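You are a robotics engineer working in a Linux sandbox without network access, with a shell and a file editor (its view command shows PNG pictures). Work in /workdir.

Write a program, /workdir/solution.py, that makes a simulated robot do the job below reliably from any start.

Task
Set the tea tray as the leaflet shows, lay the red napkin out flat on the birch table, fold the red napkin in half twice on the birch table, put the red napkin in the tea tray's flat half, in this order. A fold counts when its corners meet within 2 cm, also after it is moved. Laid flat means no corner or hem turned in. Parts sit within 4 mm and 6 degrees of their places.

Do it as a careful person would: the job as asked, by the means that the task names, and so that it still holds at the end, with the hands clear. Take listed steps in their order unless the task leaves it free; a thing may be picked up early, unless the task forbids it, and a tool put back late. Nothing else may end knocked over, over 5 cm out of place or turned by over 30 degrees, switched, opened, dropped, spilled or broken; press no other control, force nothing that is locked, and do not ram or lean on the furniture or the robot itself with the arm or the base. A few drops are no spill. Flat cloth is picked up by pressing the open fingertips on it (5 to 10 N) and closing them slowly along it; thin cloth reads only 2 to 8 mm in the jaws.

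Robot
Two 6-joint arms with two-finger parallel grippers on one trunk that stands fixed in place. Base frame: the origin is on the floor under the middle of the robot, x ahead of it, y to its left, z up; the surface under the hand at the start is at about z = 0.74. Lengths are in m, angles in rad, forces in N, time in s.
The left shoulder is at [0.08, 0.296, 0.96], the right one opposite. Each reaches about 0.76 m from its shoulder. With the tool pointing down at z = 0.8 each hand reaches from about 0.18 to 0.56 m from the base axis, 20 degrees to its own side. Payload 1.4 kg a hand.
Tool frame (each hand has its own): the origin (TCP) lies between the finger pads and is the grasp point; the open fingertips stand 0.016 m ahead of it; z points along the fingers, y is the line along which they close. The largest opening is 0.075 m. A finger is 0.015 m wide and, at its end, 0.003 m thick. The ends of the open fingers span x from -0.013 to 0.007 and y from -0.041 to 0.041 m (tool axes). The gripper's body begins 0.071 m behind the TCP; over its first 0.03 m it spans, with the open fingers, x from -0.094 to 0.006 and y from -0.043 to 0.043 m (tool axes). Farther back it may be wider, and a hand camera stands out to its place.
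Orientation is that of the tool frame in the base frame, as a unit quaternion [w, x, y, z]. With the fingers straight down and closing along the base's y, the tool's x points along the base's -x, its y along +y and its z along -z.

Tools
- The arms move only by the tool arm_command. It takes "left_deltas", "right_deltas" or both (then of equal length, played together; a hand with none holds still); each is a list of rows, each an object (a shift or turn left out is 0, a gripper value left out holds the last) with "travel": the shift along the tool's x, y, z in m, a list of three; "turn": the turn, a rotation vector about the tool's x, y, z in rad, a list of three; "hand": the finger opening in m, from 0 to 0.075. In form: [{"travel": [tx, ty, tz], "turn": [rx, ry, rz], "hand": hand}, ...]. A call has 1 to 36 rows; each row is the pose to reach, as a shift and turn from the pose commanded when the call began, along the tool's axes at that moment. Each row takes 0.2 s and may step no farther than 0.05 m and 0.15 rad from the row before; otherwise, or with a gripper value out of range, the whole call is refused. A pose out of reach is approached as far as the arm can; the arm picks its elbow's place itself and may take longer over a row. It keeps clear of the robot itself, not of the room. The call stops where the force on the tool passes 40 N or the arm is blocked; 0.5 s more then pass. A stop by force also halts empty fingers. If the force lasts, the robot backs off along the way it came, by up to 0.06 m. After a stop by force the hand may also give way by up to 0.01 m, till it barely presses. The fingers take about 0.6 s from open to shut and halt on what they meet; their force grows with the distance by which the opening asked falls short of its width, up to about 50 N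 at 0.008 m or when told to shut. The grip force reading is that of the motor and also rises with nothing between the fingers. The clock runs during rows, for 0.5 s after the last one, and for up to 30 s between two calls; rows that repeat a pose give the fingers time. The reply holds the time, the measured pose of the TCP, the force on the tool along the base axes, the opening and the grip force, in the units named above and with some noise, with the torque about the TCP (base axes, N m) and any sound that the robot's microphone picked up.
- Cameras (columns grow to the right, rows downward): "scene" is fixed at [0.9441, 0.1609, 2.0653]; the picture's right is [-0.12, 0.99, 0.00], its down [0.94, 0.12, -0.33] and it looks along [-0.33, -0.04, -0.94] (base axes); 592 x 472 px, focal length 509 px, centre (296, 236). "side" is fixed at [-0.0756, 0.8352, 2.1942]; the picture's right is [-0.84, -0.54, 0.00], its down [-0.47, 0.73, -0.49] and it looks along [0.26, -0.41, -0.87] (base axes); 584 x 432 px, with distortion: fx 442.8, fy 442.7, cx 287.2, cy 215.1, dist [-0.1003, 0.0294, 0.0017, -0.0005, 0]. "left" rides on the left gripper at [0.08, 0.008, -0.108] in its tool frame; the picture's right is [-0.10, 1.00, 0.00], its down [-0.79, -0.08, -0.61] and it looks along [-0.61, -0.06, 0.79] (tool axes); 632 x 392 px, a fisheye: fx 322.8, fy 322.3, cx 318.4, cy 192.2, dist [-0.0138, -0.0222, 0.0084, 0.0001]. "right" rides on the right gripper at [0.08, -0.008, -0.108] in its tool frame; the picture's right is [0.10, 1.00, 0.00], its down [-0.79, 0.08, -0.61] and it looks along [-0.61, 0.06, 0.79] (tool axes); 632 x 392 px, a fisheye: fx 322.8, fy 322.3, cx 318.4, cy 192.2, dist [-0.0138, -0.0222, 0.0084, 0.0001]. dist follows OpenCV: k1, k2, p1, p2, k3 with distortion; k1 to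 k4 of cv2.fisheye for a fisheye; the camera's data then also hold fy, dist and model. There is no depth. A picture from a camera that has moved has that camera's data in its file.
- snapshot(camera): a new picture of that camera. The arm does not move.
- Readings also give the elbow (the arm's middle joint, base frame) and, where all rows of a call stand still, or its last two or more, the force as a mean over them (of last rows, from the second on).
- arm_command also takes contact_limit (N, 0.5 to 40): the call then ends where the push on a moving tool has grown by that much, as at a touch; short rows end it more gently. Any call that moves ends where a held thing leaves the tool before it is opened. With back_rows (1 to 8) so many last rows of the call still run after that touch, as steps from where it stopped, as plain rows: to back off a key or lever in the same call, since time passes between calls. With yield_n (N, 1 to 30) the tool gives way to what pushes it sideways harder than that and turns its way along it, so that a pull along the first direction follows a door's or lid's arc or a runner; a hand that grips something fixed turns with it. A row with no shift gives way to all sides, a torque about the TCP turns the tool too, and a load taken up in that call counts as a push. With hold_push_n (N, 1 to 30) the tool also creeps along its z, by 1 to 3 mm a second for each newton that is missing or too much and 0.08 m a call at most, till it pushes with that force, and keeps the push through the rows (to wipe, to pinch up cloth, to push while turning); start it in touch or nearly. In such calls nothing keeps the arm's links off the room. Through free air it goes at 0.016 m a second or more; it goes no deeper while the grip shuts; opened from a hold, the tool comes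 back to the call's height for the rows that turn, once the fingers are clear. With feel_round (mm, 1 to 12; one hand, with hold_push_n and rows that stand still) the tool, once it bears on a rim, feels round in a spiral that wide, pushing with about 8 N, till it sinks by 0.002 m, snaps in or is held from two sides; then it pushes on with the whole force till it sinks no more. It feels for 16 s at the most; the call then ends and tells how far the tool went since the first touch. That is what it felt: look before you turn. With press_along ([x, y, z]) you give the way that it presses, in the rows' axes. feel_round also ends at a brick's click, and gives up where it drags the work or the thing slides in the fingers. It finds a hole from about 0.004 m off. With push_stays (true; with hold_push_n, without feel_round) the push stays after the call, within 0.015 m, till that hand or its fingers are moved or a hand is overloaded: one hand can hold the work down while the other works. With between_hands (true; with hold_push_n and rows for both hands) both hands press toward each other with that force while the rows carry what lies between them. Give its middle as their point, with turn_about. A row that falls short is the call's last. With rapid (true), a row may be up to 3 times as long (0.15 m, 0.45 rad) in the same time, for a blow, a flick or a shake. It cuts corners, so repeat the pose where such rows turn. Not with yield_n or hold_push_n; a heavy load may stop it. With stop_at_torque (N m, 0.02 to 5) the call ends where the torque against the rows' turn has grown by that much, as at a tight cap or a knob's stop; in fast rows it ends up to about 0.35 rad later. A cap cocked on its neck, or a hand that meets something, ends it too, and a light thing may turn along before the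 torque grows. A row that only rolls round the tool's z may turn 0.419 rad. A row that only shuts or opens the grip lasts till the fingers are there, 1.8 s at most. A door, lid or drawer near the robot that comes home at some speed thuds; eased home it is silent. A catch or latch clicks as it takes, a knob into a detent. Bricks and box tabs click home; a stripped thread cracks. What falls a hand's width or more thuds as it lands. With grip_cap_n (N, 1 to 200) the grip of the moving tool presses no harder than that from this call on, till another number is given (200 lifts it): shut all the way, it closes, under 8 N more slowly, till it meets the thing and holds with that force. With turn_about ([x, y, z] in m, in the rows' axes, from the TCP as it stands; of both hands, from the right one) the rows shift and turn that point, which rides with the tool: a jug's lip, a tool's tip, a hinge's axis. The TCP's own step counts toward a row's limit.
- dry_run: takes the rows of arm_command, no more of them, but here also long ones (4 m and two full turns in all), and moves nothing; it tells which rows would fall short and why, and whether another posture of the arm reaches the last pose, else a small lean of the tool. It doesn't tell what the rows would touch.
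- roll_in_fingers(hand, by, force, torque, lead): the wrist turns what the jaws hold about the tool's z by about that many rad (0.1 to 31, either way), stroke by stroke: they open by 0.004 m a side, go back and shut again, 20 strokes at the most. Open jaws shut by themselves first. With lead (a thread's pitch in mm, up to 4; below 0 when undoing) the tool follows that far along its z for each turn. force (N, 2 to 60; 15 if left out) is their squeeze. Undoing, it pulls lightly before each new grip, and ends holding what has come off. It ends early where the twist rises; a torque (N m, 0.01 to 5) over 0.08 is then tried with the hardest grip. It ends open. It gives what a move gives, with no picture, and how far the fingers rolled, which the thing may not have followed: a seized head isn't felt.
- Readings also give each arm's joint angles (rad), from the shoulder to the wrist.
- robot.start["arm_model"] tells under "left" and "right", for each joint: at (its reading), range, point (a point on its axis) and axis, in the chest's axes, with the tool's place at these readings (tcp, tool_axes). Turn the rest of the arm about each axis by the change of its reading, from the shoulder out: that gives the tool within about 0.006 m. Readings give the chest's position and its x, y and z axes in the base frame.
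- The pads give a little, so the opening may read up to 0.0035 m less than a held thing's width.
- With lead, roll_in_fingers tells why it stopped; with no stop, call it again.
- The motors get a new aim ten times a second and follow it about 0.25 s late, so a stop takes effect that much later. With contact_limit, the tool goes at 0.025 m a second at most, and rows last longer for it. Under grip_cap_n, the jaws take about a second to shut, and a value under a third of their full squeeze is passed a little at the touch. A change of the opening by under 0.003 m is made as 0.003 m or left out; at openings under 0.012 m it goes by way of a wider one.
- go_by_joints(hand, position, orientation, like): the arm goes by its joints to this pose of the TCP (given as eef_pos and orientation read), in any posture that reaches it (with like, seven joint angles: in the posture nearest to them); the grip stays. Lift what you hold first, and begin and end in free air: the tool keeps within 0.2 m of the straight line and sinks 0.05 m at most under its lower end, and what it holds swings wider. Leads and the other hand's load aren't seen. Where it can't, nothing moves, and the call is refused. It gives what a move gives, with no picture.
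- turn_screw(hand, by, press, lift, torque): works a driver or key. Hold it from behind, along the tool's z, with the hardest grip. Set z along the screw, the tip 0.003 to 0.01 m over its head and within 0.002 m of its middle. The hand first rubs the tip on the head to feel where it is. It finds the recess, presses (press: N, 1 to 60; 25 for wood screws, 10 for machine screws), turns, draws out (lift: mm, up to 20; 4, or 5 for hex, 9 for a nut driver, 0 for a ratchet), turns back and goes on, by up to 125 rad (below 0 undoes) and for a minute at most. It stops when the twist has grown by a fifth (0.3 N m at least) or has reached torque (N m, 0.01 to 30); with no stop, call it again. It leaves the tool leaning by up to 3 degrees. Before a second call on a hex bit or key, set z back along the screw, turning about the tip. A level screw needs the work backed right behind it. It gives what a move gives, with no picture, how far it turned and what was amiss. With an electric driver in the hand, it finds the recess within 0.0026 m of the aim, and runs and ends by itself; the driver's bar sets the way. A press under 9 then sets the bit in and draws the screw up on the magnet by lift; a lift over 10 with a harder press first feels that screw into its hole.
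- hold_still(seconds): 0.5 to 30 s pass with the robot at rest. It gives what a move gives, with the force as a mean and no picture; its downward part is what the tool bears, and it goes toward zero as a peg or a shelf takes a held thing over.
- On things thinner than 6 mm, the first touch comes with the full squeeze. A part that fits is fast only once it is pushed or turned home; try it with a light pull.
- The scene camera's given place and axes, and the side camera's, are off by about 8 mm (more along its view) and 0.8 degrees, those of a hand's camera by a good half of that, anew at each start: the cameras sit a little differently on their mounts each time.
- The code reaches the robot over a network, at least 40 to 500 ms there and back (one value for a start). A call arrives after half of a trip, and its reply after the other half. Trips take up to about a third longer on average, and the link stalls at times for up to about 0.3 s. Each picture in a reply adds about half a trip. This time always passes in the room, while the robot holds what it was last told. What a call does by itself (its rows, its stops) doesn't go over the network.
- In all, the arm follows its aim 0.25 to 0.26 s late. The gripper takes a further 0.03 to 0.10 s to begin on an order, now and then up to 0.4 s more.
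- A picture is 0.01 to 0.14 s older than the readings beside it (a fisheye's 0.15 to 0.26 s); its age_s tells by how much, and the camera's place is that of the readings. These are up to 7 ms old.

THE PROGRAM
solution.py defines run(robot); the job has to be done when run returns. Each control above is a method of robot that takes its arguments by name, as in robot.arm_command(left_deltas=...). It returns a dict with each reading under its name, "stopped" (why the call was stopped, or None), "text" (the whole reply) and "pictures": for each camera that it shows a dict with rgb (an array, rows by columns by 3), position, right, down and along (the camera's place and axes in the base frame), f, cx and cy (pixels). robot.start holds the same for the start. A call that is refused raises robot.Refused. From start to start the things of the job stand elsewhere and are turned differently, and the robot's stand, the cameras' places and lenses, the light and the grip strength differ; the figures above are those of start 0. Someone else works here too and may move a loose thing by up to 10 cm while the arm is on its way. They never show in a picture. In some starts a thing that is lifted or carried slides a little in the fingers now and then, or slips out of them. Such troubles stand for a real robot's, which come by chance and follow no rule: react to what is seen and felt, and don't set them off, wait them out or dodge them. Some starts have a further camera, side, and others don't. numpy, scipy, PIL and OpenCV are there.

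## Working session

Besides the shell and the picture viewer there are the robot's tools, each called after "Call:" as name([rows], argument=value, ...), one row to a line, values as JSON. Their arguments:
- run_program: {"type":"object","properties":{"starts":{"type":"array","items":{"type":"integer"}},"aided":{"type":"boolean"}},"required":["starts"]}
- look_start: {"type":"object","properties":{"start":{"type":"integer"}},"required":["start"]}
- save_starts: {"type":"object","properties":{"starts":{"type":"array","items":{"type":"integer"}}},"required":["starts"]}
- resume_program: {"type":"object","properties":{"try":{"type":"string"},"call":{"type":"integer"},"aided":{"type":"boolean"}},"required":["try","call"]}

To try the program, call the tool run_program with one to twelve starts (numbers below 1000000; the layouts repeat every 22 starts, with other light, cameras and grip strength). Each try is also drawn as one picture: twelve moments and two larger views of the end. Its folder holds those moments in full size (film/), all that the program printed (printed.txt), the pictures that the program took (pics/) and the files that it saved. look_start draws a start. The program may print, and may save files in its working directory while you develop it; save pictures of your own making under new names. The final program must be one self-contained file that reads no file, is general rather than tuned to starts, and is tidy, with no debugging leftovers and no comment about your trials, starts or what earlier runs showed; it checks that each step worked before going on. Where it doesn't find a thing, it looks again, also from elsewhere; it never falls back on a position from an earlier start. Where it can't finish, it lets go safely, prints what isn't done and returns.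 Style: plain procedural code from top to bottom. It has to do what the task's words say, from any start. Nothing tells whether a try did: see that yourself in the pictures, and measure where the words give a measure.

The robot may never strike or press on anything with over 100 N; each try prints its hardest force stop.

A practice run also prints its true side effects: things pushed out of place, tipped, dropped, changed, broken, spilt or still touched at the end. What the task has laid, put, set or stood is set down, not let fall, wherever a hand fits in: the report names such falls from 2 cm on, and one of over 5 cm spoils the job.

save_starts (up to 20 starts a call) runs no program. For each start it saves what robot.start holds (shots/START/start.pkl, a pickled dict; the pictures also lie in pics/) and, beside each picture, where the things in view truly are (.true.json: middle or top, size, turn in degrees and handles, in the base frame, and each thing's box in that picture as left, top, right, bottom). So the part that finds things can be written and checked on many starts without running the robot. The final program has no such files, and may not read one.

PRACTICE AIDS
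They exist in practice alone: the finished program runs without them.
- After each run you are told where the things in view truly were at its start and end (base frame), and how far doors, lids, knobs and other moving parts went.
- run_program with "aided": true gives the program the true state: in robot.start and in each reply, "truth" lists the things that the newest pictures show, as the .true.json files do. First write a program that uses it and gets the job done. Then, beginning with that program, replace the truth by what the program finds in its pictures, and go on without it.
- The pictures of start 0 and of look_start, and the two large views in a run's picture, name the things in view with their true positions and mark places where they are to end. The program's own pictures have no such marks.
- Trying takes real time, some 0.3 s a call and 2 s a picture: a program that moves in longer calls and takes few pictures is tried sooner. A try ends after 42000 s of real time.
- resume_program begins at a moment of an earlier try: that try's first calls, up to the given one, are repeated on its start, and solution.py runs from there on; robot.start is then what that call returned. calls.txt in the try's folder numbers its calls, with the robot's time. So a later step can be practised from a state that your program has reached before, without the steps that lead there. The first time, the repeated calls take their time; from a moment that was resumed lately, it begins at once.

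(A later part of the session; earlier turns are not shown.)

```bash
cd /workdir && cat src/h_fold.py
```

```text
# ---------------------------------------------------------------- folding

BITE = 0.018                               # a pleat reaches this far up between the fingers
HANG = SIDE / 2 - BITE                     # how far the hems hang below the fingertips
HEM_INSET = 0.011                          # a fold's crease is pinched this far from its end
RIDGE = 0.061                              # for the second fold, the first crease's middle is lifted this high
DRAG = 0.016                               # and drawn this far away from the hems;
RIDGE_INSET = 0.039                        # the ridge is taken this far from them,
RIDGE_OPENING = 0.045                      # from this opening,
RIDGE_SLOPE = 18 * DEG                     # where it falls by this much
RIDGE_BITE = 0.038                         # and reaches this far up between the fingers
TWO_LAYERS = 0.0017                        # a pleat of two layers reads thicker than this,
WHOLE_RIDGE = (0.0023, 0.006)              # and their ridge between these
SPREAD = 0.006                             # the hands part by this much to keep the ridge taut


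def lifted_to(far):
    """Steps that lift cloth by its crease till it hangs free, and carry it to `far` from where it is to end."""
    high = HANG + 0.035
    return [(0, 0, 0.4 * high), (0, 0, 0.8 * high)] + [(share, share * far, high) for share in (0.25, 0.5, 0.75, 1)]


def first_fold_places(w):
    """Ways to lay the first fold: the crease is drawn toward the robot's left, and some way on so that no hem stays
    rolled under. Each is (worth, the crease's middle, the direction across it, steps)."""
    descent = np.array([(1, 1, 1), (1, 0.76, 0.84), (1, 0.5, 0.58), (1, 0.25, 0.28), (1, 0.09, 0.06), (1, 0, 0)])
    places = []
    for ahead, aside, across in grid((0.08, 0.02), (0.09, 0.03), (15 * DEG, 15 * DEG)) + (0.16, -0.25, -60 * DEG):
        middle = table_spot(w, ahead, aside)
        things, edges = free_room(w, rim_of(middle + 0.04 * toward(across), across, (SIDE / 4 + 0.04, SIDE / 2)))
        if things > 0.005 and edges > -0.07:
            line = {"left": middle - (SIDE / 4 - 0.011) * toward(across),
                    "right": middle + (SIDE / 4 - RIDGE_INSET) * toward(across)}
            _, _, marks, faults = ridge_grips(w, line)
            worth = 1.5 * np.max(np.where(marks > 0, marks, -1) - faults)
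            worth += 0.5 * aside - 5 * max(0, 0.025 - things) - 3 * max(0, 0.01 - edges)
            places += [(worth + 6 * far, middle - (SIDE / 4 - BITE) * toward(across), across,
                        lifted_to(far) + list(descent * (1, far, HANG))) for far in (0.2, 0.24)]
    return places


def crease_frame(middle, across, level=0.0, tip_over=0.0):
    """The frame of a held crease: x across it, y along it to the left hand; `tip_over` points the fingers back."""
    return pose(np.r_[middle, TABLE_Z + level], rot(across * UP) @ rot((0, tip_over, 0)))


def frame_of(line):
    return crease_frame((line["left"] + line["right"]) / 2, bearing(line["left"] - line["right"]) - np.pi / 2)


def ridge_grips(w, line):
    """Each hand's ways to take the second crease, leaning away from the other; the right one then swings to bring the
    ridge level. Returns the poses that take it, those that hold it (in its frame), and each pair's mark and fault."""
    reach, taking, holding, faults = np.linalg.norm(line["left"] - line["right"]) / 2, {}, {}, []
    for hand, side, shares, spread in (("left", 1, [0], 0), ("right", -1, [1, 0.5, 0], SPREAD)):
        ways = [(lean * DEG, share, flip) for lean in (20, 25, 30, 35, 40, 44, 48) for share in shares for flip in (1, -1)]
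        before, holding[hand] = (np.array([fingertips((0, side * (reach + held * spread)), -side * flip * np.pi / 2,
                                                      flip * (lean - held * share * RIDGE_SLOPE), -TABLE_Z)
                                           for lean, share, flip in ways]) for held in (0, 1))
        taking[hand] = frame_of(line) @ before
        faults.append([0.5 * abs(lean - 40 * DEG) + shares[0] - share for lean, share, _ in ways])
    marks = [np.minimum.outer(*(pose_marks(w, hand, taking[hand]) for hand in HANDS)), apart_marks(w, taking),
             apart_marks(w, {hand: frame_of(line) @ holding[hand] for hand in HANDS})]
    return taking, holding, np.min(marks, 0), np.add.outer(*faults)


def second_fold_ways(w, first):
    """Ways to carry the second crease from its `first` frame: it is drawn up over the table's near edge, which sweeps
    all four layers back. Each is a worth and the frames on the way."""
    ways, start = [], bearing(first[:2, 0])
    for ahead, aside, across in grid((0.03, 0.015), (0.06, 0.03), (15 * DEG, 15 * DEG)) + (0.15, -0.24, 15 * DEG):
        crease = table_spot(w, ahead, aside)
        things, edges = free_room(w, rim_of(crease - (SIDE / 4 - BITE) * toward(across), across, (SIDE / 4, SIDE / 4)))
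        behind = min(0.045 + SIDE / 4 * np.sin(across), table_spot(w, 0, aside)[0] - PLATE[0] - 0.022)
        far = (ahead + behind) / np.cos(across)
        if things > 0.01 and behind > 0.02 + SIDE / 4 * np.sin(across):
            worth = 2 * aside - across - 10 * max(0, 0.005 - edges) - 5 * max(0, 0.04 - things)
            corner = crease + turned((0.01, 0.055), across)
            worth += np.clip(taking_mark(w, {"left": corner}, across + 135 * DEG), -1.5, 0.4)
            steps = lifted_to(far) + [(1, far, HANG - 0.03), (1, far / 2 + 0.01, HANG / 2), (1, 0.02, 0.028), (1, 0, 0.008)]
            for hanging, lying in np.array([(10, 10), (25, 10), (40, 10), (25, 25), (40, 25), (-5, -5)]) * DEG:
                frames = [crease_frame(first[:2, 3] + share * (crease - first[:2, 3]) - back * toward(across),
                                       start + share * wrapped(across - start), up,
                                       share * lying + back / far * (hanging - lying)) for share, back, up in steps]
                ways.append((worth - 0.5 * abs(lying - 10 * DEG) - 0.2 * abs(hanging - lying), np.array(frames)))
    return sorted(ways, key=lambda way: -way[0])


def middle_line(middles, first, inset):
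    """The hands' spots on the line from the middle of a side to the middle of the opposite one."""
    left, right = middles[first], middles[first - 2]
    along = unit(left - right)
    return {"left": left - inset[0] * along, "right": right + inset[1] * along}


def trail_of(route):
    """The direction in which cloth trails at the end of a route."""
    return unit(tip_of(route[-2])[:2] - tip_of(route[-1])[:2])


def lay_crease(w, routes, lag):
    """Lay a held crease down with both halves trailing, and let go."""
    carry(w, routes, 0.1, lag)
    w["trail"] = trail_of(routes["left"])
    shot(w, "laid", HANDS)  #DBG
    let_down(w, w["trail"])


def plan_first_fold(w, middles):
    """The best way to fold the napkin by two of its hems' middles, twisting it only if need be: a mark and the routes."""
    places, best = first_fold_places(w), (0, None)
    for stiffness, askew, first in product((12, 3), (0, -8 * DEG, 8 * DEG), range(4)):
        spots = middle_line(middles, first, (HEM_INSET, HEM_INSET))
        along, fault = spots["left"] - spots["right"], 2 * abs(askew) + (stiffness < 12)
        closing, reach = bearing(along) - np.pi / 2, np.linalg.norm(along) / 2
        choices = [(worth - fault, crease_spots(middle, across, reach), {hand: across for hand in HANDS},
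                    wrapped(across - closing), toward(across), tipped(across, 35 * DEG), steps)
                   for worth, middle, across, steps in places if worth - fault + 1 > best[0]]
        plan = plan_carry(w, spots, {"left": closing + askew, "right": closing}, choices, (30, 30, stiffness, 2))
        best = max(best, plan, key=lambda plan: plan[0])
    return best


def make_handy(w, red, outline):
    """Slide and turn the flat napkin to where it is easiest to fold."""
    middle, square = table_spot(w, SIDE / 2 + 0.012, MIDDLE + 0.03), toward(np.arange(4) * np.pi / 2) * SIDE / 2
    angle = max(w["places"]["table"][2] + np.array([0, 8, 16]) * DEG,
                key=lambda angle: plan_first_fold(w, middle + turned(square, angle))[0])
    shift_napkin(w, red, outline, middle, wrapped(angle - bearing(sides_of(four_corners(outline))[0]), np.pi / 2))


def first_fold(w, red, outline):
    """Fold the flat napkin by the middles of two opposite hems. True if it was lifted."""
    for _ in range(3):
        mark, routes = plan_first_fold(w, side_middles(outline))
        print("  fold", round(mark, 2), routes and describe(routes))  #DBG
        if routes:
            taken = take_cloth(w, red, routes, 8, smooth=True)
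            if taken:
                lay_crease(w, routes, 0.012)
            return taken
        make_handy(w, red, outline)
        red, outline = see_napkin(w)
        if not is_flat(outline, True):
            break
    return False


def see_folded(w):
    """The map of the folded napkin and its outline, with a corner that hangs over the table's near edge filled in."""
    red, outline = see_napkin(w)
    seen = outline[table_coords(w, outline)[:, 0] > 0.006]
    corners = four_corners(seen)
    corners = np.roll(corners, -table_coords(w, corners)[:, 0].argmin(), 0)
    if table_coords(w, corners[0])[0] < -0.008:
        corners[0] = corners[1] + corners[3] - corners[2]
        whole = evenly_spaced(corners[[0, 1, 2, 3, 0]])
        points = np.vstack([seen, whole[table_coords(w, whole)[:, 0] <= 0.006]])
        outline = evenly_spaced(points[np.argsort(bearing(points - points.mean(0)))])
    return red, outline


def creased_side(w, outline):
    """Which side of the folded napkin is the crease that the hands last held."""
    middles = side_middles(outline)
    return np.argmin(unit(middles - middles.mean(0)) @ w["trail"])


def plan_second_fold(w, line):
    """The best way to take the second crease at the hands' spots and to lay it down: a mark and the routes."""
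    (taking, holding, grip_marks, faults), best = ridge_grips(w, line), (-np.inf, None)
    for worth, frames in second_fold_ways(w, frame_of(line)):
        if worth + 0.5 <= best[0]:
            break
        poses = {hand: frames @ holding[hand][:, None] for hand in HANDS}
        poses["right"][:, :-2, 2, 3] -= RIDGE_BITE - BITE
        poses["right"][:, -2:, :2, 3] -= (RIDGE_BITE - BITE) * unit(frames[-1, :2, 0])
        marks = [pose_marks(w, hand, poses[hand].reshape(-1, 4, 4)).reshape(-1, len(frames)).min(1) for hand in HANDS]
        marks = np.minimum(np.minimum.outer(*marks), grip_marks)
        worths = worth + np.where(marks > 0, np.minimum(marks, 0.5), -np.inf) - faults
        picks = np.unravel_index(worths.argmax(), worths.shape)
        routes = {hand: [taking[hand][pick], *poses[hand][pick]] for hand, pick in zip(HANDS, picks)}
        if worths.max() > best[0] and route_mark(w, routes) > 0:
            best = (worths.max(), routes)
    return best


def regrip(w, hand, by):
    """Loosen the fingers round a standing pleat, move them along it and shut them again."""
    set_grip(w, hand, 0.014)
    move(w, hand, shifted(aim(w, hand), by), speed=0.03, rest=1)
    for _ in range(2):
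        set_grip(w, hand, 0, 1)
    print("  regrip", opening(w, hand))  #DBG


def take_ridge(w, left, right):
    """Lift the crease with the left hand and close the right one on the ridge; if it doesn't hold both layers, draw the
    ridge up farther and try again. `left` and `right` are the hands' poses on the flat cloth."""
    along = unit(tip_of(right) - tip_of(left))
    for more in (0, 0.012, 0.024):
        drag = DRAG + more
        move(w, "left", shifted(left, (RIDGE + more / 3) * UP + (0.008 - drag) * along), speed=0.05, rest=2)
        shot(w, "ridge", ["right"])  #DBG
        ridge = shifted(right, 0.007 * UP - (0.008 + drag) * along)
        move(w, "right", shifted(ridge, 0.03 * UP + 0.01 * along), shifted(ridge, 0.004 * UP), speed=0.05)
        settle(w, ["right"])
        move(w, "right", ridge, speed=0.03, rest=2)
        for width in (0.022, 0.01, 0, 0):
            play(w, {"right": [ridge]}, {"right": width})
        shot(w, "took", ["right"])  #DBG
        if WHOLE_RIDGE[0] < opening(w, "right") < WHOLE_RIDGE[1] or more > 0.02:
            return
        set_grip(w, "right", RIDGE_OPENING, 4)
        move(w, "right", shifted(ridge, 0.04 * UP + 0.02 * along), speed=0.05)


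def second_fold(w, red, outline, inset):
    """Fold the halved napkin across. Fingers pressed on its open side would take up the top layer only, so the left
    hand lifts the middle of the crease, `inset` from it, and the right one takes the ridge that this raises in both layers.

    True if the left hand closed on nothing.
    """
    line = middle_line(side_middles(outline), creased_side(w, outline), (inset, RIDGE_INSET))
    mark, routes = plan_second_fold(w, line)
    print("  fold", round(mark, 2), routes and describe(routes))  #DBG
    targets = routes and hover(w, {hand: route[0] for hand, route in routes.items()}, red, PINCH, True)
    if not targets:
        return False
    left, right = (targets[hand] for hand in HANDS)
    along = unit(tip_of(right) - tip_of(left))
    move(w, "right", shifted(right, 0.06 * UP + 0.03 * along), speed=0.08, grip=RIDGE_OPENING)
    pinch(w, {"left": left}, 9)
    for _ in range(2):
        if has_cloth(w, "left") and opening(w, "left") < TWO_LAYERS:
            regrip(w, "left", -0.007 * along - 0.001 * UP)
            left = shifted(left, -0.007 * along)
    if not has_cloth(w, "left"):
        withdraw(w, HANDS)
        return True
    take_ridge(w, left, right)
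    spare = apart(left, targets["left"])[0]
    routes["left"] = [shifted(frame, spare * unit(tip_of(frame) - tip_of(other))) for frame, other in zip(*routes.values())]
    lay_crease(w, routes, 0)
    return False


# ---------------------------------------------------------------- putting the napkin in the tray

CORNER_INSET = 0.014                       # the folded napkin is taken this far from its closed corner
INTO_TRAY = [(0, 0, 0.035), (0.3, 0.08, 0.07), (1, 0.27, 0.07), (1, 0.2, 0.07), (1, 0.1, 0.05), (1, 0.03, 0.02), (1, 0, 0)]


def tray_places(w, inward):
    """Ways to draw the folded napkin by its closed corner over the tray's near right corner into the flat half."""
    tray = w["places"]["tray"]
    trail, places = tray[2] - 135 * DEG, []
    for margin in (0.024, 0.031, 0.038, 0.044, 0.05, 0.056):
        corner = apply(on_table(tray), (TRAY_INSIDE[0] - margin, INSERT_EDGE - min(margin, 0.038), 0))[:2]
        for tilt in np.array([0, 15, 23, 30, 36]) * DEG:
            places.append((-20 * margin - 0.3 * tilt, {"left": corner + CORNER_INSET * toward(trail)},
                           {"left": trail + np.pi / 2}, wrapped(trail - inward), toward(trail),
                           tipped(trail + np.pi / 2, tilt), INTO_TRAY))
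    return places


def closed_corner(w, corners):
    """Which corner of the twice folded napkin is the middle of the cloth."""
    return np.argmin(unit(corners - corners.mean(0)) @ turned(w["trail"], np.pi / 4))


def plan_to_tray(w, corner, inward):
    """The best way to draw the napkin into the tray by a corner, taken askew only if need be: a mark and the route."""
    for strictness in (8, 2, 0.5):
        mark, routes = plan_carry(w, {"left": corner + CORNER_INSET * toward(inward)}, {"left": inward + np.pi / 2},
                                  tray_places(w, inward), (strictness, 0, 0.4 * strictness, 0.05), TRAY_FLOOR + 0.005)
        if routes:
            break
    return mark, routes


def draw_into_tray(w, red, outline):
    """Squeeze the folded napkin's closed corner, which holds all four layers, and draw it into the tray."""
    corners = four_corners(outline)
    closed = closed_corner(w, corners)
    mark, routes = plan_to_tray(w, corners[closed], bearing(corners[closed - 2] - corners[closed]))
    print("  to tray", round(mark, 2), routes and describe(routes))  #DBG
    if routes and take_cloth(w, red, routes, 5, OPEN, True):
        shot(w, "taken", ["left"])  #DBG
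        carry(w, routes, 0.08)
        shot(w, "laid", ["left"])  #DBG
        withdraw(w, ["left"], 0.035)
```

```bash
cd /workdir && cat src/z_run.py
```

```text
# ---------------------------------------------------------------- the job

STEPS = ("set the tea tray", "lay the napkin flat", "fold it in half", "fold it in half again", "put it in the tray")


def is_folded(outline, folds, short, long, bent):
    """Whether an outline is that of the napkin after so many folds: four sides, none too `short`, `long` or `bent`."""
    corners = four_corners(outline)
    spare = np.sort(np.linalg.norm(sides_of(corners), axis=1)) - np.array([0.5, 0.5, 1 / folds, 1 / folds]) * SIDE
    return -short < spare.min() and spare.max() < long and np.abs(beyond(corners, outline)).max() < bent


def is_in_tray(w, outline):
    ahead, aside = turned(outline - w["places"]["tray"][:2], -w["places"]["tray"][2]).T
    return max(np.abs(ahead).max() - TRAY_INSIDE[0], aside.max() - INSERT_EDGE, -aside.min() - TRAY_INSIDE[1]) < 0.012


def open_again(w, red, outline):
    """Undo folds that came out badly, by the top layer on the side away from the last crease."""
    area, corners, tips = area_of(outline) / SIDE ** 2, four_corners(outline), tips_of(outline)
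    crease = creased_side(w, outline)
    if 0.42 < area < 0.65 and lay_by_best_hem(w, red, outline, [(1, tips[crease - 2], tips[crease - 1])], 0.02):
        return
    if area < 0.65:
        closed = closed_corner(w, corners)
        shake_out(w, red, corners[closed - 2] + 0.05 * unit(corners[closed] - corners[closed - 2]))


def fold_once(w):
    """Lay the napkin flat and fold it in half. Returns its map and its outline."""
    for leeway in np.linspace(1, 1.6, 5):
        w["steps done"] = 1
        red, outline = lay_flat(w)
        w["steps done"] = 2
        if first_fold(w, red, outline):
            red, outline = see_folded(w)
            tell(w, "fold1", outline)  #DBG
            if is_folded(outline, 1, 0.0125 * leeway, 0.012 * leeway, 0.014 * leeway):
                w["steps done"] = 3
                return red, outline
            print("BAD first fold")  #DBG
            open_again(w, red, outline)
    raise RuntimeError("the napkin could not be folded in half")


def fold_again(w, red, outline):
    """Fold the halved napkin across. Returns its map and its outline."""
    inset = HEM_INSET
    for _ in range(6):
        inset += 0.004 * second_fold(w, red, outline, inset)
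        red, outline = see_folded(w)
        tell(w, "fold2", outline)  #DBG
        if not is_folded(outline, 1, 0.04, 0.02, 0.02):
            return red, outline
    raise RuntimeError("the halved napkin could not be taken up")


def fold_twice(w):
    """Lay the napkin flat and fold it in half twice."""
    for last in (False, True):
        red, outline = fold_again(w, *fold_once(w))
        if is_folded(outline, 2, 0.025, 0.02, 0.016):
            w["steps done"] = 4
            return
        print("BAD second fold")  #DBG
        if not last:
            open_again(w, red, outline)
    raise RuntimeError("the napkin could not be folded a second time")


def check_tray(w):
    """Look at the tray again, and at the uppermost parts in it."""
    place, share = search_tray(take(w, w["fixed"][0]), w["places"]["tray"])
    print("  tray", place - w["places"]["tray"], share)  #DBG
    if share > 0.5 and np.linalg.norm(place - w["places"]["tray"]) > 0.015:
        move_tray(w, place)
    covered = [part.get("on") for part in PARTS.values()]
    doubtful = [name for name in PARTS if name not in covered]
    for target in calibration_poses(w)["left"][4:]:
        if doubtful and travel(w, "left", target):
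            view, parts = look(w, "left"), w["parts"]
            doubtful = [name for name in doubtful if not see_seated(dict(w, parts=dict(parts)), view, name)]
    park(w)
    if doubtful:
        print("Not done: the " + " and the ".join(doubtful) + " no longer seem to sit right in the tray.")


def put_in_tray(w):
    red, outline = see_folded(w)
    for _ in range(4):
        draw_into_tray(w, red, outline)
        red, outline = see_folded(w)
        tell(w, "tray", outline)  #DBG
        if not is_folded(outline, 2, 0.06, 0.04, 0.03):
            raise RuntimeError("the napkin came unfolded on its way to the tray")
        if is_in_tray(w, outline):
            return
    raise RuntimeError("the napkin could not be brought into the tray's flat half")


def empty_hands(w):
    """Set down whatever the hands hold, and take them out of the way."""
    settle(w)
    for hand in HANDS:
        if hand in w["held"]:
            put_aside(w, hand)
        elif has_cloth(w, hand):
            here = aim(w, hand)
            move(w, hand, shifted(here, (TABLE_Z + 0.02 - tip_of(here)[2]) * UP), speed=0.05, contact_limit=8)
            withdraw(w, [hand])
    park(w)


def run(robot):
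    w = make_world(robot)
    try:
        set_tray(w, calibrate(w))
        fold_twice(w)
        check_tray(w)
        put_in_tray(w)
    except Exception as trouble:
        traceback.print_exc(file=sys.stdout)  #DBG
        print(f"Stopped: {trouble}. Not done: {', '.join(STEPS[w['steps done']:])}.")
        try:
            empty_hands(w)
        except robot.Refused as refusal:
            print(f"The hands could not be taken out of the way: {refusal}")
```

```bash
cd /workdir && cat src/f_hands.py
```

```text
# ---------------------------------------------------------------- planning moves with cloth

PINCH = 0.055                              # the opening from which a pleat is taken up
STROKE = 0.004                             # the opening with which cloth is stroked
STIFFNESS = np.array([340, 350, 350, 35, 18, 12])       # of the joints, in N m per rad
GIVE = 0.00015                             # of the links, in m per N


def fingertips(spot, azimuth, lean, level=0.0):
    """The tool's pose when its fingertips are `level` over a spot of the table."""
    axes = tool(azimuth, lean)
    return pose((spot[0], spot[1], TABLE_Z + level) - axes @ (np.clip(0.04 * lean, -0.006, 0.007), 0, TIP), axes)


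TURNS, LEANS = (values.ravel() * DEG for values in np.meshgrid(np.arange(0, 360, 15), np.r_[-40:41:10, 48]))
SLIDING = 2 * np.maximum(np.abs(LEANS) - 12 * DEG, 0) ** 2       # the fault of fingers that slide as they press
BODY_POINTS = np.vstack([HAND_POINTS[HAND_POINTS[:, 2] < -0.02], box_corners((-0.08, -0.005), (-0.035, 0.035), (-0.2,))])
# Balls (x, y, z, radius) that hold a hand and its camera.
HAND_BALLS = np.vstack([(-0.003, 0, 0.002, 0.016), (-0.012, 0, -0.025, 0.025), (-0.028, 0, -0.052, 0.033),
                        np.c_[box_corners((-0.022, -0.066), (-0.018, 0.018), (-0.095,)), [0.032] * 4],
                        (-0.044, 0, -0.13, 0.045), (0.025, 0, -0.12, 0.015), (0.05, 0, -0.12, 0.015), (0.088, 0, -0.118, 0.025)])


def arm_balls(w, hand, frames):
    """Balls that hold an arm from its elbow on, for each of many tool poses: their middles and radii."""
    arm = w["arms"][hand]
    swing, lift, elbow, bend = solve_joints(arm, frames).T[:4, :, None]
    out, pitch = np.c_[toward(arm["signs"][0] * swing[:, 0]), 0 * swing], bend + lift + elbow - np.pi / 2
    wrist = at_each(frames, arm["wrist"][None])[:, 0]
    knuckle = wrist - arm["link"] * (np.cos(pitch) * out - np.sin(pitch) * UP)
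    elbow = (arm["base"] + arm["shoulder"][0] * out + arm["shoulder"][2] * UP
             + arm["upper"] * (np.sin(lift) * out + np.cos(lift) * UP))
    links = np.concatenate([np.linspace(elbow, knuckle, 6, axis=1), np.linspace(wrist, knuckle, 2, False, axis=1)], 1)
    return np.concatenate([links, at_each(frames, HAND_BALLS[:, :3])], 1), np.r_[[0.048] * 8, HAND_BALLS[:, 3]]


def apart_marks(w, frames):
    """Marks for how far the arms keep apart, with each of the left one's tool poses and each of the right one's."""
    (left, radii), (right, _) = (arm_balls(w, hand, np.array(frames[hand])) for hand in HANDS)
    gaps = cdist(left.reshape(-1, 3), right.reshape(-1, 3)).reshape(len(left), len(radii), len(right), len(radii))
    return ((gaps - radii).min(3) - radii[:, None]).min(1) / 0.025 - 0.7


def pose_marks(w, hand, frames):
    """Marks for tool poses: 1 where the arm is well within its range and clear of things, below 0 where it isn't."""
    points = at_each(frames, BODY_POINTS)
    x, y, z = np.moveaxis(apply(inverse(on_table(w["places"]["table"])), points), -1, 0)
    leaflet, bench = np.max([-x, -0.18 - y, z - 0.28], 0).min(-1), np.maximum(y + TABLE[1] + 0.08, z - 0.2).min(-1)
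    gaps = np.min([clearance(w, points), plate_clearance(points), leaflet, bench], 0)
    return np.minimum(np.minimum(joint_room(w, hand, frames) / 0.12, gaps / 0.012), 1)


TIP_POSES = np.array([fingertips((0, 0), turn + np.pi / 2, lean, -TABLE_Z) for turn, lean in zip(TURNS, LEANS)])


def tool_choices(w, hand, spot, closing=0.0, level=0.0, roll=(0, 0, 0), which=slice(None)):
    """Poses with the fingertips on a spot, for each lean and each turn from a closing direction; and their marks."""
    frames = pose(np.r_[spot, TABLE_Z + level], rot(roll) @ rot(closing * UP)) @ TIP_POSES[which]
    return frames, pose_marks(w, hand, frames) - 0.3 * LEANS[which] ** 2


def stances(w, spots, closings, faults, level=0.0, roll=(0, 0, 0)):
    """The likeliest of each hand's tool choices, given their faults: indices, poses, and a mark for each pair.

    A hand with no spot stays where it is.
    """
    indices, frames, marks = {}, {}, {}
    for hand in HANDS:
        indices[hand], frames[hand], marks[hand] = np.zeros(1, int), aim(w, hand)[None], np.ones(1)
        if hand in spots:
            which = np.flatnonzero(faults[hand] < 1)
            poses, worth = tool_choices(w, hand, spots[hand], closings[hand], level, roll, which)
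            best = np.argsort(faults[hand][which] - worth)[:max(1, min(40, np.sum(worth > 0)))]
            indices[hand], frames[hand], marks[hand] = which[best], poses[best], worth[best]
    return indices, frames, np.minimum(np.minimum.outer(marks["left"], marks["right"]), apart_marks(w, frames))


def reaching(w, hand, targets, enough=1):
    """Poses in the air, with the fingers pointed farther outward where the arm needs that; and their marks."""
    tips, pitches = at_each(targets, TIP * UP[None]), np.arange(0, 80, 5) * DEG
    turns = pitches[:, None] * unit(np.cross(tips - w["arms"][hand]["base"], UP))
    poses = np.repeat(targets[:, None], len(pitches), 1)
    poses[..., :3, 3] -= tips
    poses[..., :3, :] = Rotation.from_rotvec(turns.reshape(-1, 3)).as_matrix().reshape(turns.shape + (3,)) @ poses[..., :3, :]
    poses[..., :3, 3] += tips
    marks = pose_marks(w, hand, poses.reshape(-1, 4, 4)).reshape(poses.shape[:2])
    best = np.arange(len(targets)), (np.minimum(marks, enough) - 0.5 * pitches).argmax(1)
    return poses[best], marks[best]


def routes_of(w, starts, ends, turn, trail, steps):
    """Poses that take the hands from `starts` to `ends`, turning round each other by `turn`.

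    A step is the share of the way, a shift along `trail` and a rise.
    """
    first, last = (np.mean([frame[:3, 3] for frame in frames.values()], 0) for frames in (starts, ends))
    return {hand: [starts[hand], *reaching(w, hand, np.array([
        pose(first + share * (last - first) + np.r_[ahead * trail, up], rot(share * turn * UP))
        @ between(pose(-first) @ starts[hand], inverse(pose(last, rot(turn * UP))) @ ends[hand], share)
        for share, ahead, up in steps]))[0]] for hand in starts}


def route_mark(w, routes):
    """A mark for moving one or both hands through their lists of poses."""
    count = max(map(len, routes.values()))
    apart_mark = np.diag(apart_marks(w, {hand: routes.get(hand, [aim(w, hand)] * count) for hand in HANDS})).min()
    return min(apart_mark, *(pose_marks(w, hand, np.array(route)).min() for hand, route in routes.items()))


def plan_carry(w, spots, closings, choices, strictness, level=0.008):
    """The best way to take cloth at `spots` (one per hand) and bring it to one of `choices`.

    A choice is its worth, the hands' spots and closing directions at the end, the cloth's turn, the direction in
    which it trails, the rotation vector by which the fingers are then tilted, and the steps of the route.
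    `strictness` weighs the left and the right hand's keeping to their closing directions, not twisting the cloth,
    and not swinging it in its own plane. Returns a mark and the routes.
    """
    askew = {hand: weight * wrapped(TURNS, np.pi) ** 2 + SLIDING for hand, weight in zip(HANDS, strictness)}
    twisted = (strictness[2] * wrapped(TURNS - TURNS[:, None]) ** 2
               + strictness[3] * ((LEANS - LEANS[:, None]) * np.cos(TURNS)) ** 2)
    taken, firsts, taking = stances(w, spots, closings, askew)
    pairs = np.argwhere(taking > 0)
    best = (-np.inf, None)
    for worth, ends, directions, turn, trail, tilt, steps in sorted(choices, key=lambda choice: -choice[0]):
        if not len(pairs) or worth + taking.max() <= best[0]:
            break
        faults = {hand: (hand in spots) * (askew[hand][:, None] + twisted)[taken[hand]] for hand in HANDS}
        laid, lasts, laying = stances(w, ends, directions, {hand: faults[hand].min(0) for hand in ends}, level, tilt)
        if worth + laying.max() <= best[0] or laying.max() <= 0:
            continue
        _, ahead, up = max(map(tuple, steps))
        left, right = (reaching(w, hand, pose(np.r_[ahead * trail, up]) @ lasts[hand])[1] + 9 * (hand not in spots) for hand in HANDS)
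        laying = np.minimum(laying, np.minimum.outer(left, right))
        left, right = (faults[hand][:, laid[hand]][pairs[:, side]] for side, hand in enumerate(HANDS))
        worths = worth - (left[:, :, None] + right[:, None]) / 2
        hopes = worths + np.minimum(taking[taking > 0][:, None, None], np.where(laying > 0, laying, -np.inf))
        for _ in range(5):
            pair, *last = where = np.unravel_index(hopes.argmax(), hopes.shape)
            if hopes[where] <= best[0]:
                break
            routes = routes_of(w, *({hand: frames[hand][picks[HANDS.index(hand)]] for hand in spots}
                                    for frames, picks in ((firsts, pairs[pair]), (lasts, last))), turn, trail, steps)
            mark = route_mark(w, routes)
            if mark > 0 and min(hopes[where], worths[where] + mark) > best[0]:
                best = (min(hopes[where], worths[where] + mark), routes)
            alike = [np.cos(turns[:, None] - turns) > 0.7 for hand in HANDS for turns in (TURNS[taken[hand]], TURNS[laid[hand]])]
            hopes[np.ix_(alike[0][pairs[pair, 0], pairs[:, 0]] & alike[2][pairs[pair, 1], pairs[:, 1]],
                         alike[1][last[0]], alike[3][last[1]])] = -np.inf
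    return best


def plan_slide(w, paths, closings=None):
    """The best routes for sliding fingertips through lists of spots on the table, and a mark for them.

    `closings` gives the direction in which the fingers are to close at each spot.
    """
    count, frames, marks = max(map(len, paths.values())), {}, {}
    faults = SLIDING / 2 + 0.1 * LEANS ** 2 + bool(closings) * wrapped(TURNS, np.pi) ** 2
    for hand in HANDS:
        frames[hand], marks[hand] = np.tile(aim(w, hand), (count, 1, 1, 1)), np.ones(1)
        if hand in paths:
            poses, worths = zip(*(tool_choices(w, hand, *stop) for stop in zip(paths[hand], closings or [0] * count)))
            worth = np.min(worths, 0)
            worth = np.where(worth > -0.1, 0.1 * worth + np.minimum(worth, 0.5) - faults, -np.inf)
            best = np.argsort(-worth)[:60]
            frames[hand], marks[hand] = np.array(poses)[:, best], worth[best]
    gaps = np.min([apart_marks(w, {hand: frames[hand][stop] for hand in HANDS}) for stop in range(count)], 0)
    pairs = np.minimum(np.where(gaps > 0, gaps, -np.inf), np.minimum.outer(*marks.values())) + 0.01 * np.add.outer(*marks.values())
    picks = dict(zip(HANDS, np.unravel_index(pairs.argmax(), pairs.shape)))
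    return pairs.max(), {hand: list(frames[hand][:, picks[hand]]) for hand in paths}


def go_high(w, targets, width, level=TRAVEL_Z):
    """Take hands to their poses by the high route: together, or one by one where they might meet. True if they are there."""
    for way in ((1, 0, 0), (0, 1, 0.5), (1, 1, 1), None):
        routes = {hand: high_route(w, hand, target, level) for hand, target in targets.items()}
        turns = [list(routes)]
        if len(routes) > 1:
            marks = np.minimum(apart_marks(w, {hand: [aim(w, hand)] + routes[hand] for hand in HANDS}), 2)
            orders = [np.diag(marks), np.r_[marks[:, 0], marks[-1]], np.r_[marks[0], marks[:, -1]]]
            turns = [turns, [["left"], ["right"]], [["right"], ["left"]]][np.argmax([order.mean() for order in orders])]
        if all([move_hands(w, {hand: routes[hand] for hand in turn}, grips={hand: width for hand in turn}, rest=1)
                for turn in turns]):
            return True
        for hand in targets if way else ():
            outward = np.multiply(way, (1, np.sign(w["arms"][hand]["base"][1]), 1))
            move(w, hand, shifted(aim(w, hand), 0.04 * outward), speed=0.08)
    return False


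# ---------------------------------------------------------------- handling cloth

def settle(w, hands=HANDS):
    come_to_rest(w)
    w["commanded"].update({hand: read_pose(w, hand) for hand in hands})


def tip_of(frame):
    return apply(frame, UP * TIP)


def has_cloth(w, hand):
    return 0.0009 < opening(w, hand) < 0.02


def cloth_shift(w, view, red, spot):
    """How far the cloth round a spot lies from where a map has it, as a picture shows it; also how well that fits."""
    xs, ys = map_axes(w)
    row, column = int((spot[0] - xs[0]) / CELL), int((spot[1] - ys[0]) / CELL)
    seen = np.pad(red_map(w, view), 100)[row + 60:row + 141, column + 60:column + 141]
    known = np.pad(red, 100)[row + 35:row + 166, column + 35:column + 166]
    fits = cv2.matchTemplate(known, seen, cv2.TM_CCORR) / max(1, np.abs(seen).sum())
    shifts = -grid((25 * CELL, CELL), (25 * CELL, CELL))
    best = np.argmax(fits.ravel() - np.linalg.norm(shifts, axis=1))
    return shifts[best], fits.ravel()[best]


def hover(w, targets, red, width, smooth=False):
    """Bring the fingertips over their poses on the cloth. Returns the poses as corrected by a look, or None if the
    cloth isn't as the map has it. A `smooth` napkin's outline tells each hand exactly where it is."""
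    above = {hand: reaching(w, hand, shifted(target, 0.06 * UP)[None], 0.2)[0][0] for hand, target in targets.items()}
    if not go_high(w, above, width):
        return None
    come_to_rest(w)
    if smooth and has_moved(w, red):
        return None
    targets, hems = dict(targets), hems_of(napkin_outline(w, red))
    for hand, target in targets.items():
        view = look(w, hand, *[hems] * smooth)
        shift, fits = cloth_shift(w, view, red, tip_of(target))
        print("  cloth shift", hand, np.round(shift * 1000), round(float(fits), 2))  #DBG
        if fits < 0.7:
            return None
        targets[hand] = target if smooth else shifted(target, np.r_[shift, 0])
    for level in (0.025, 0.011)[:1 + smooth]:
        if not move_hands(w, {hand: [shifted(target, level * UP)] for hand, target in targets.items()}, 0.04):
            return None
        settle(w, targets)
    return targets


def has_moved(w, red):
    """Whether the napkin now shows where a map has none of it."""
    fresh = (red_map(w, take(w, w["fixed"][0])) > 0) & (cv2.dilate(red, np.ones((7, 7), np.uint8)) < 0)
    print("  fresh red", fresh.sum() * CELL ** 2 * 1e4)  #DBG
    return fresh.sum() * CELL ** 2 > 0.0008


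def pressing(w, hand, frame, force):
    """The pose to ask for so that fingertips that touch the table in a pose press straight down on it."""
    arm = w["arms"][hand]
    q = solve_joints(arm, frame)
    heights = np.array([tip_of(forward(arm, q + step)[0])[2] for step in 1e-4 * np.eye(7, 6)])
    bent = forward(arm, q - force * (heights[:6] - heights[6]) / 1e-4 / STIFFNESS)[0]
    return shifted(bent @ inverse(forward(arm, q)[0]) @ frame, -GIVE * force * UP)


def press(w, targets, force):
    """Press fingertips on the cloth, from just over it, both alike. Returns the poses in which they touch it."""
    touching, aims = dict(targets), dict(targets)
    print("  above", {hand[0]: np.round((tip_of(hand_pose(w, hand)) - tip_of(targets[hand])) * 1000, 1) for hand in targets})  #DBG
    for push in np.multiply(force, (0.5, 0.8, 1.1)):
        move_hands(w, {hand: [pressing(w, hand, frame, push)] for hand, frame in aims.items()}, 0.03, rest=2)
        for hand, frame in touching.items():
            now, tip = hand_pose(w, hand), tip_of(aims[hand])
            off = tip_of(now) - tip_of(frame)
            rise, levelling = (off[2] + GIVE * push) * UP, rot(0.7 * now[2, 1] * np.cross(UP, now[:3, 1]))
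            touching[hand] = shifted(frame, rise)
            aims[hand] = pose(tip + rise - off * (0.7, 0.7, 0), levelling) @ shifted(aims[hand], -tip)
        print("  press", {hand[0]: (np.round((tip_of(hand_pose(w, hand)) - tip_of(targets[hand])) * 1000, 1), w["reading"][hand + "_ft_force"][2], round(float(np.arcsin(hand_pose(w, hand)[2, 1]) / DEG), 1)) for hand in targets})  #DBG
    return touching


def pinch(w, targets, force):
    """Press open fingertips on the cloth and close them slowly along it. Returns each hand's pressing pose and its
    opening before."""
    touching = press(w, targets, force)
    pressed = {hand: (aim(w, hand), opening(w, hand)) for hand in targets}
    for share in np.r_[np.linspace(0, 1, 8)[1:], 1]:
        play(w, {hand: [frame] for hand, (frame, _) in pressed.items()},
             {hand: (1 - share) * width for hand, (_, width) in pressed.items()}, grip_cap_n=200)
    print("  pinch", {hand[0]: (opening(w, hand), np.round((tip_of(hand_pose(w, hand)) - tip_of(touching[hand])) * 1000, 1)) for hand in touching})  #DBG
    move_hands(w, {hand: [shifted(frame, 0.003 * UP)] for hand, frame in touching.items()}, 0.05)
    return pressed


def unpinch(w, pressed):
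    """Let pleats go by opening the fingers while they press on them, which spreads them out again."""
    pressed = {hand: pressed[hand] for hand in pressed if has_cloth(w, hand)}
    if pressed:
        shares = np.r_[0, np.linspace(0, 1, 8)]
        move_hands(w, {hand: [frame] for hand, (frame, _) in pressed.items()}, 0.03)
        play(w, {hand: [frame] * len(shares) for hand, (frame, _) in pressed.items()},
             {hand: shares * width for hand, (_, width) in pressed.items()})
        move_hands(w, {hand: [shifted(hand_pose(w, hand), 0.008 * UP)] for hand in pressed}, 0.05)


def withdraw(w, hands, width=0.02):
    """Open the fingers a little and draw them back from the cloth."""
    play(w, {hand: [aim(w, hand)] * 2 for hand in hands}, {hand: max(width, opening(w, hand)) for hand in hands})
    routes = {}
    for hand in hands:
        ways = unit(np.linspace(-aim(w, hand)[:3, 2], UP + (0.4, 0, 0), 6))
        frames = near_poses(aim(w, hand), 0.05 * ways)
        routes[hand] = [frames[np.argmax(np.minimum(pose_marks(w, hand, frames), 0.5) - 0.02 * np.arange(6))]]
    move_hands(w, routes, speed=0.06)
    settle(w, hands)


def let_down(w, trail):
    """Let go of a crease: the finger on the side where the cloth trails stays, the other one moves away over the table
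    as far as there is room."""
    paths, widths = {}, {}
    for hand in HANDS:
        closing = aim(w, hand)[:3, 1]
        away = np.r_[-np.sign(closing[:2] @ trail) * closing[:2], abs(closing[2])]
        for wide in (0.04, 0.03, 0.022, 0.015):
            widths[hand] = np.linspace(0, wide, 6)[1:]
            paths[hand] = [shifted(aim(w, hand), width / 2 * away) for width in widths[hand]]
            points = apply(paths[hand][-1], hand_points(wide + 0.02))
            if clearance(w, points[points[:, 2] > TABLE_Z]) > 0:
                break
    print("  let down", [width[-1] for width in widths.values()])  #DBG
    play(w, paths, widths)
    withdraw(w, HANDS, 0.015)


def take_cloth(w, red, routes, force, width=PINCH, smooth=False):
    """Pinch the cloth where the routes begin. True if each hand holds it; else it is left lying."""
    targets = hover(w, {hand: route[0] for hand, route in routes.items()}, red, width, smooth)
    if targets is None:
        return False
    pressed = pinch(w, targets, force)
    if holding(w, routes):
        return True
    unpinch(w, pressed)
    withdraw(w, list(routes))
    return False


def slide(w, red, options, closings=None):
    """Press fingertips on the cloth and slide it along the table. Of the `options`, each a list of spots per hand,
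    an early one that is well within reach is taken. With `closings` the fingers are open. True if it was done."""
    plans = [plan_slide(w, paths, closings) for paths in options]
    mark, routes = plans[np.argmax([plan[0] - 0.03 * rank for rank, plan in enumerate(plans)])]
    print("  slide", round(mark, 2), describe(routes), {h[0]: np.round(table_coords(w, [apply(p, UP * TIP)[:2] for p in r]), 2).tolist() for h, r in routes.items()})  #DBG
    width = OPEN if closings else STROKE
    targets = mark > -np.inf and hover(w, {hand: route[0] for hand, route in routes.items()}, red, width)
    if not targets or not move_hands(w, {hand: [shifted(targets[hand], 0.006 * UP)] for hand in routes}, 0.04):
        return False
    for hand, route in routes.items():
        lagging = route[:-1] + [shifted(route[-1], 0.01 * unit(route[-1][:3, 3] - route[-2][:3, 3]))]
        routes[hand] = [shifted(step, (aim(w, hand) - route[0])[:3, 3]) for step in lagging]
    length = sum(max(apart(*route[leg:leg + 2])[0] for route in routes.values()) for leg in range(len(lagging) - 1))
    paths = rows_along(routes, max(0.04, length / 5))
    done = play(w, {hand: routes[hand][:1] * 7 + path[:29] for hand, path in paths.items()}, hold_push_n=3)
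    withdraw(w, list(routes), width)
    return done


def span(w, where):
    return np.subtract(*(apply(where(w, hand), UP * TIP) for hand in HANDS))


def pull_taut(w, routes, lag):
    """Part the hands till the cloth holds them back by `lag`; returns the routes, kept that far apart."""
    settle(w)
    for _ in range(7):
        step = 0.007 * unit(span(w, aim))
        move_hands(w, {hand: [shifted(aim(w, hand), side * step)] for hand, side in zip(HANDS, (1, -1))}, 0.05, rest=3)
        if np.linalg.norm(span(w, aim)) - np.linalg.norm(span(w, hand_pose)) > lag or not holding(w, HANDS):
            break
    planned = np.subtract(*(apply(routes[hand][-1], UP * TIP) for hand in HANDS))
    step = (unit(planned) * np.linalg.norm(span(w, aim)) - planned) / 2
    print("  taut", _, np.round(np.linalg.norm([span(w, aim), span(w, hand_pose), planned], axis=1) * 1000))  #DBG
    return {hand: [shifted(frame, side * step) for frame in routes[hand]] for hand, side in zip(HANDS, (1, -1))}


def holding(w, hands):
    return all(has_cloth(w, hand) for hand in hands)


def carry(w, routes, speed, lag=0):
    """Follow routes with the cloth, pulling it taut at their highest step. True if it was held all the way.

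    If it slips from one hand, the other still lays it down.
    """
    top = 1 + max(range(len(routes["left" if "left" in routes else "right"])),
                  key=lambda index: round(min(apply(route[index], UP * TIP)[2] for route in routes.values()), 2) + index * 1e-4)
    done = move_hands(w, {hand: route[1:top] for hand, route in routes.items()}, speed, rest=2)
    routes = {hand: route[top:] for hand, route in routes.items()}
    if lag and holding(w, routes):
        routes = pull_taut(w, routes, lag)
    shot(w, "hang", list(routes))  #DBG
    for _ in range(3):
        if move_hands(w, routes, 0.8 * speed, rest=2):
            return done and holding(w, routes)
        done, routes = False, {hand: route[-1:] for hand, route in routes.items()}
    return False
```

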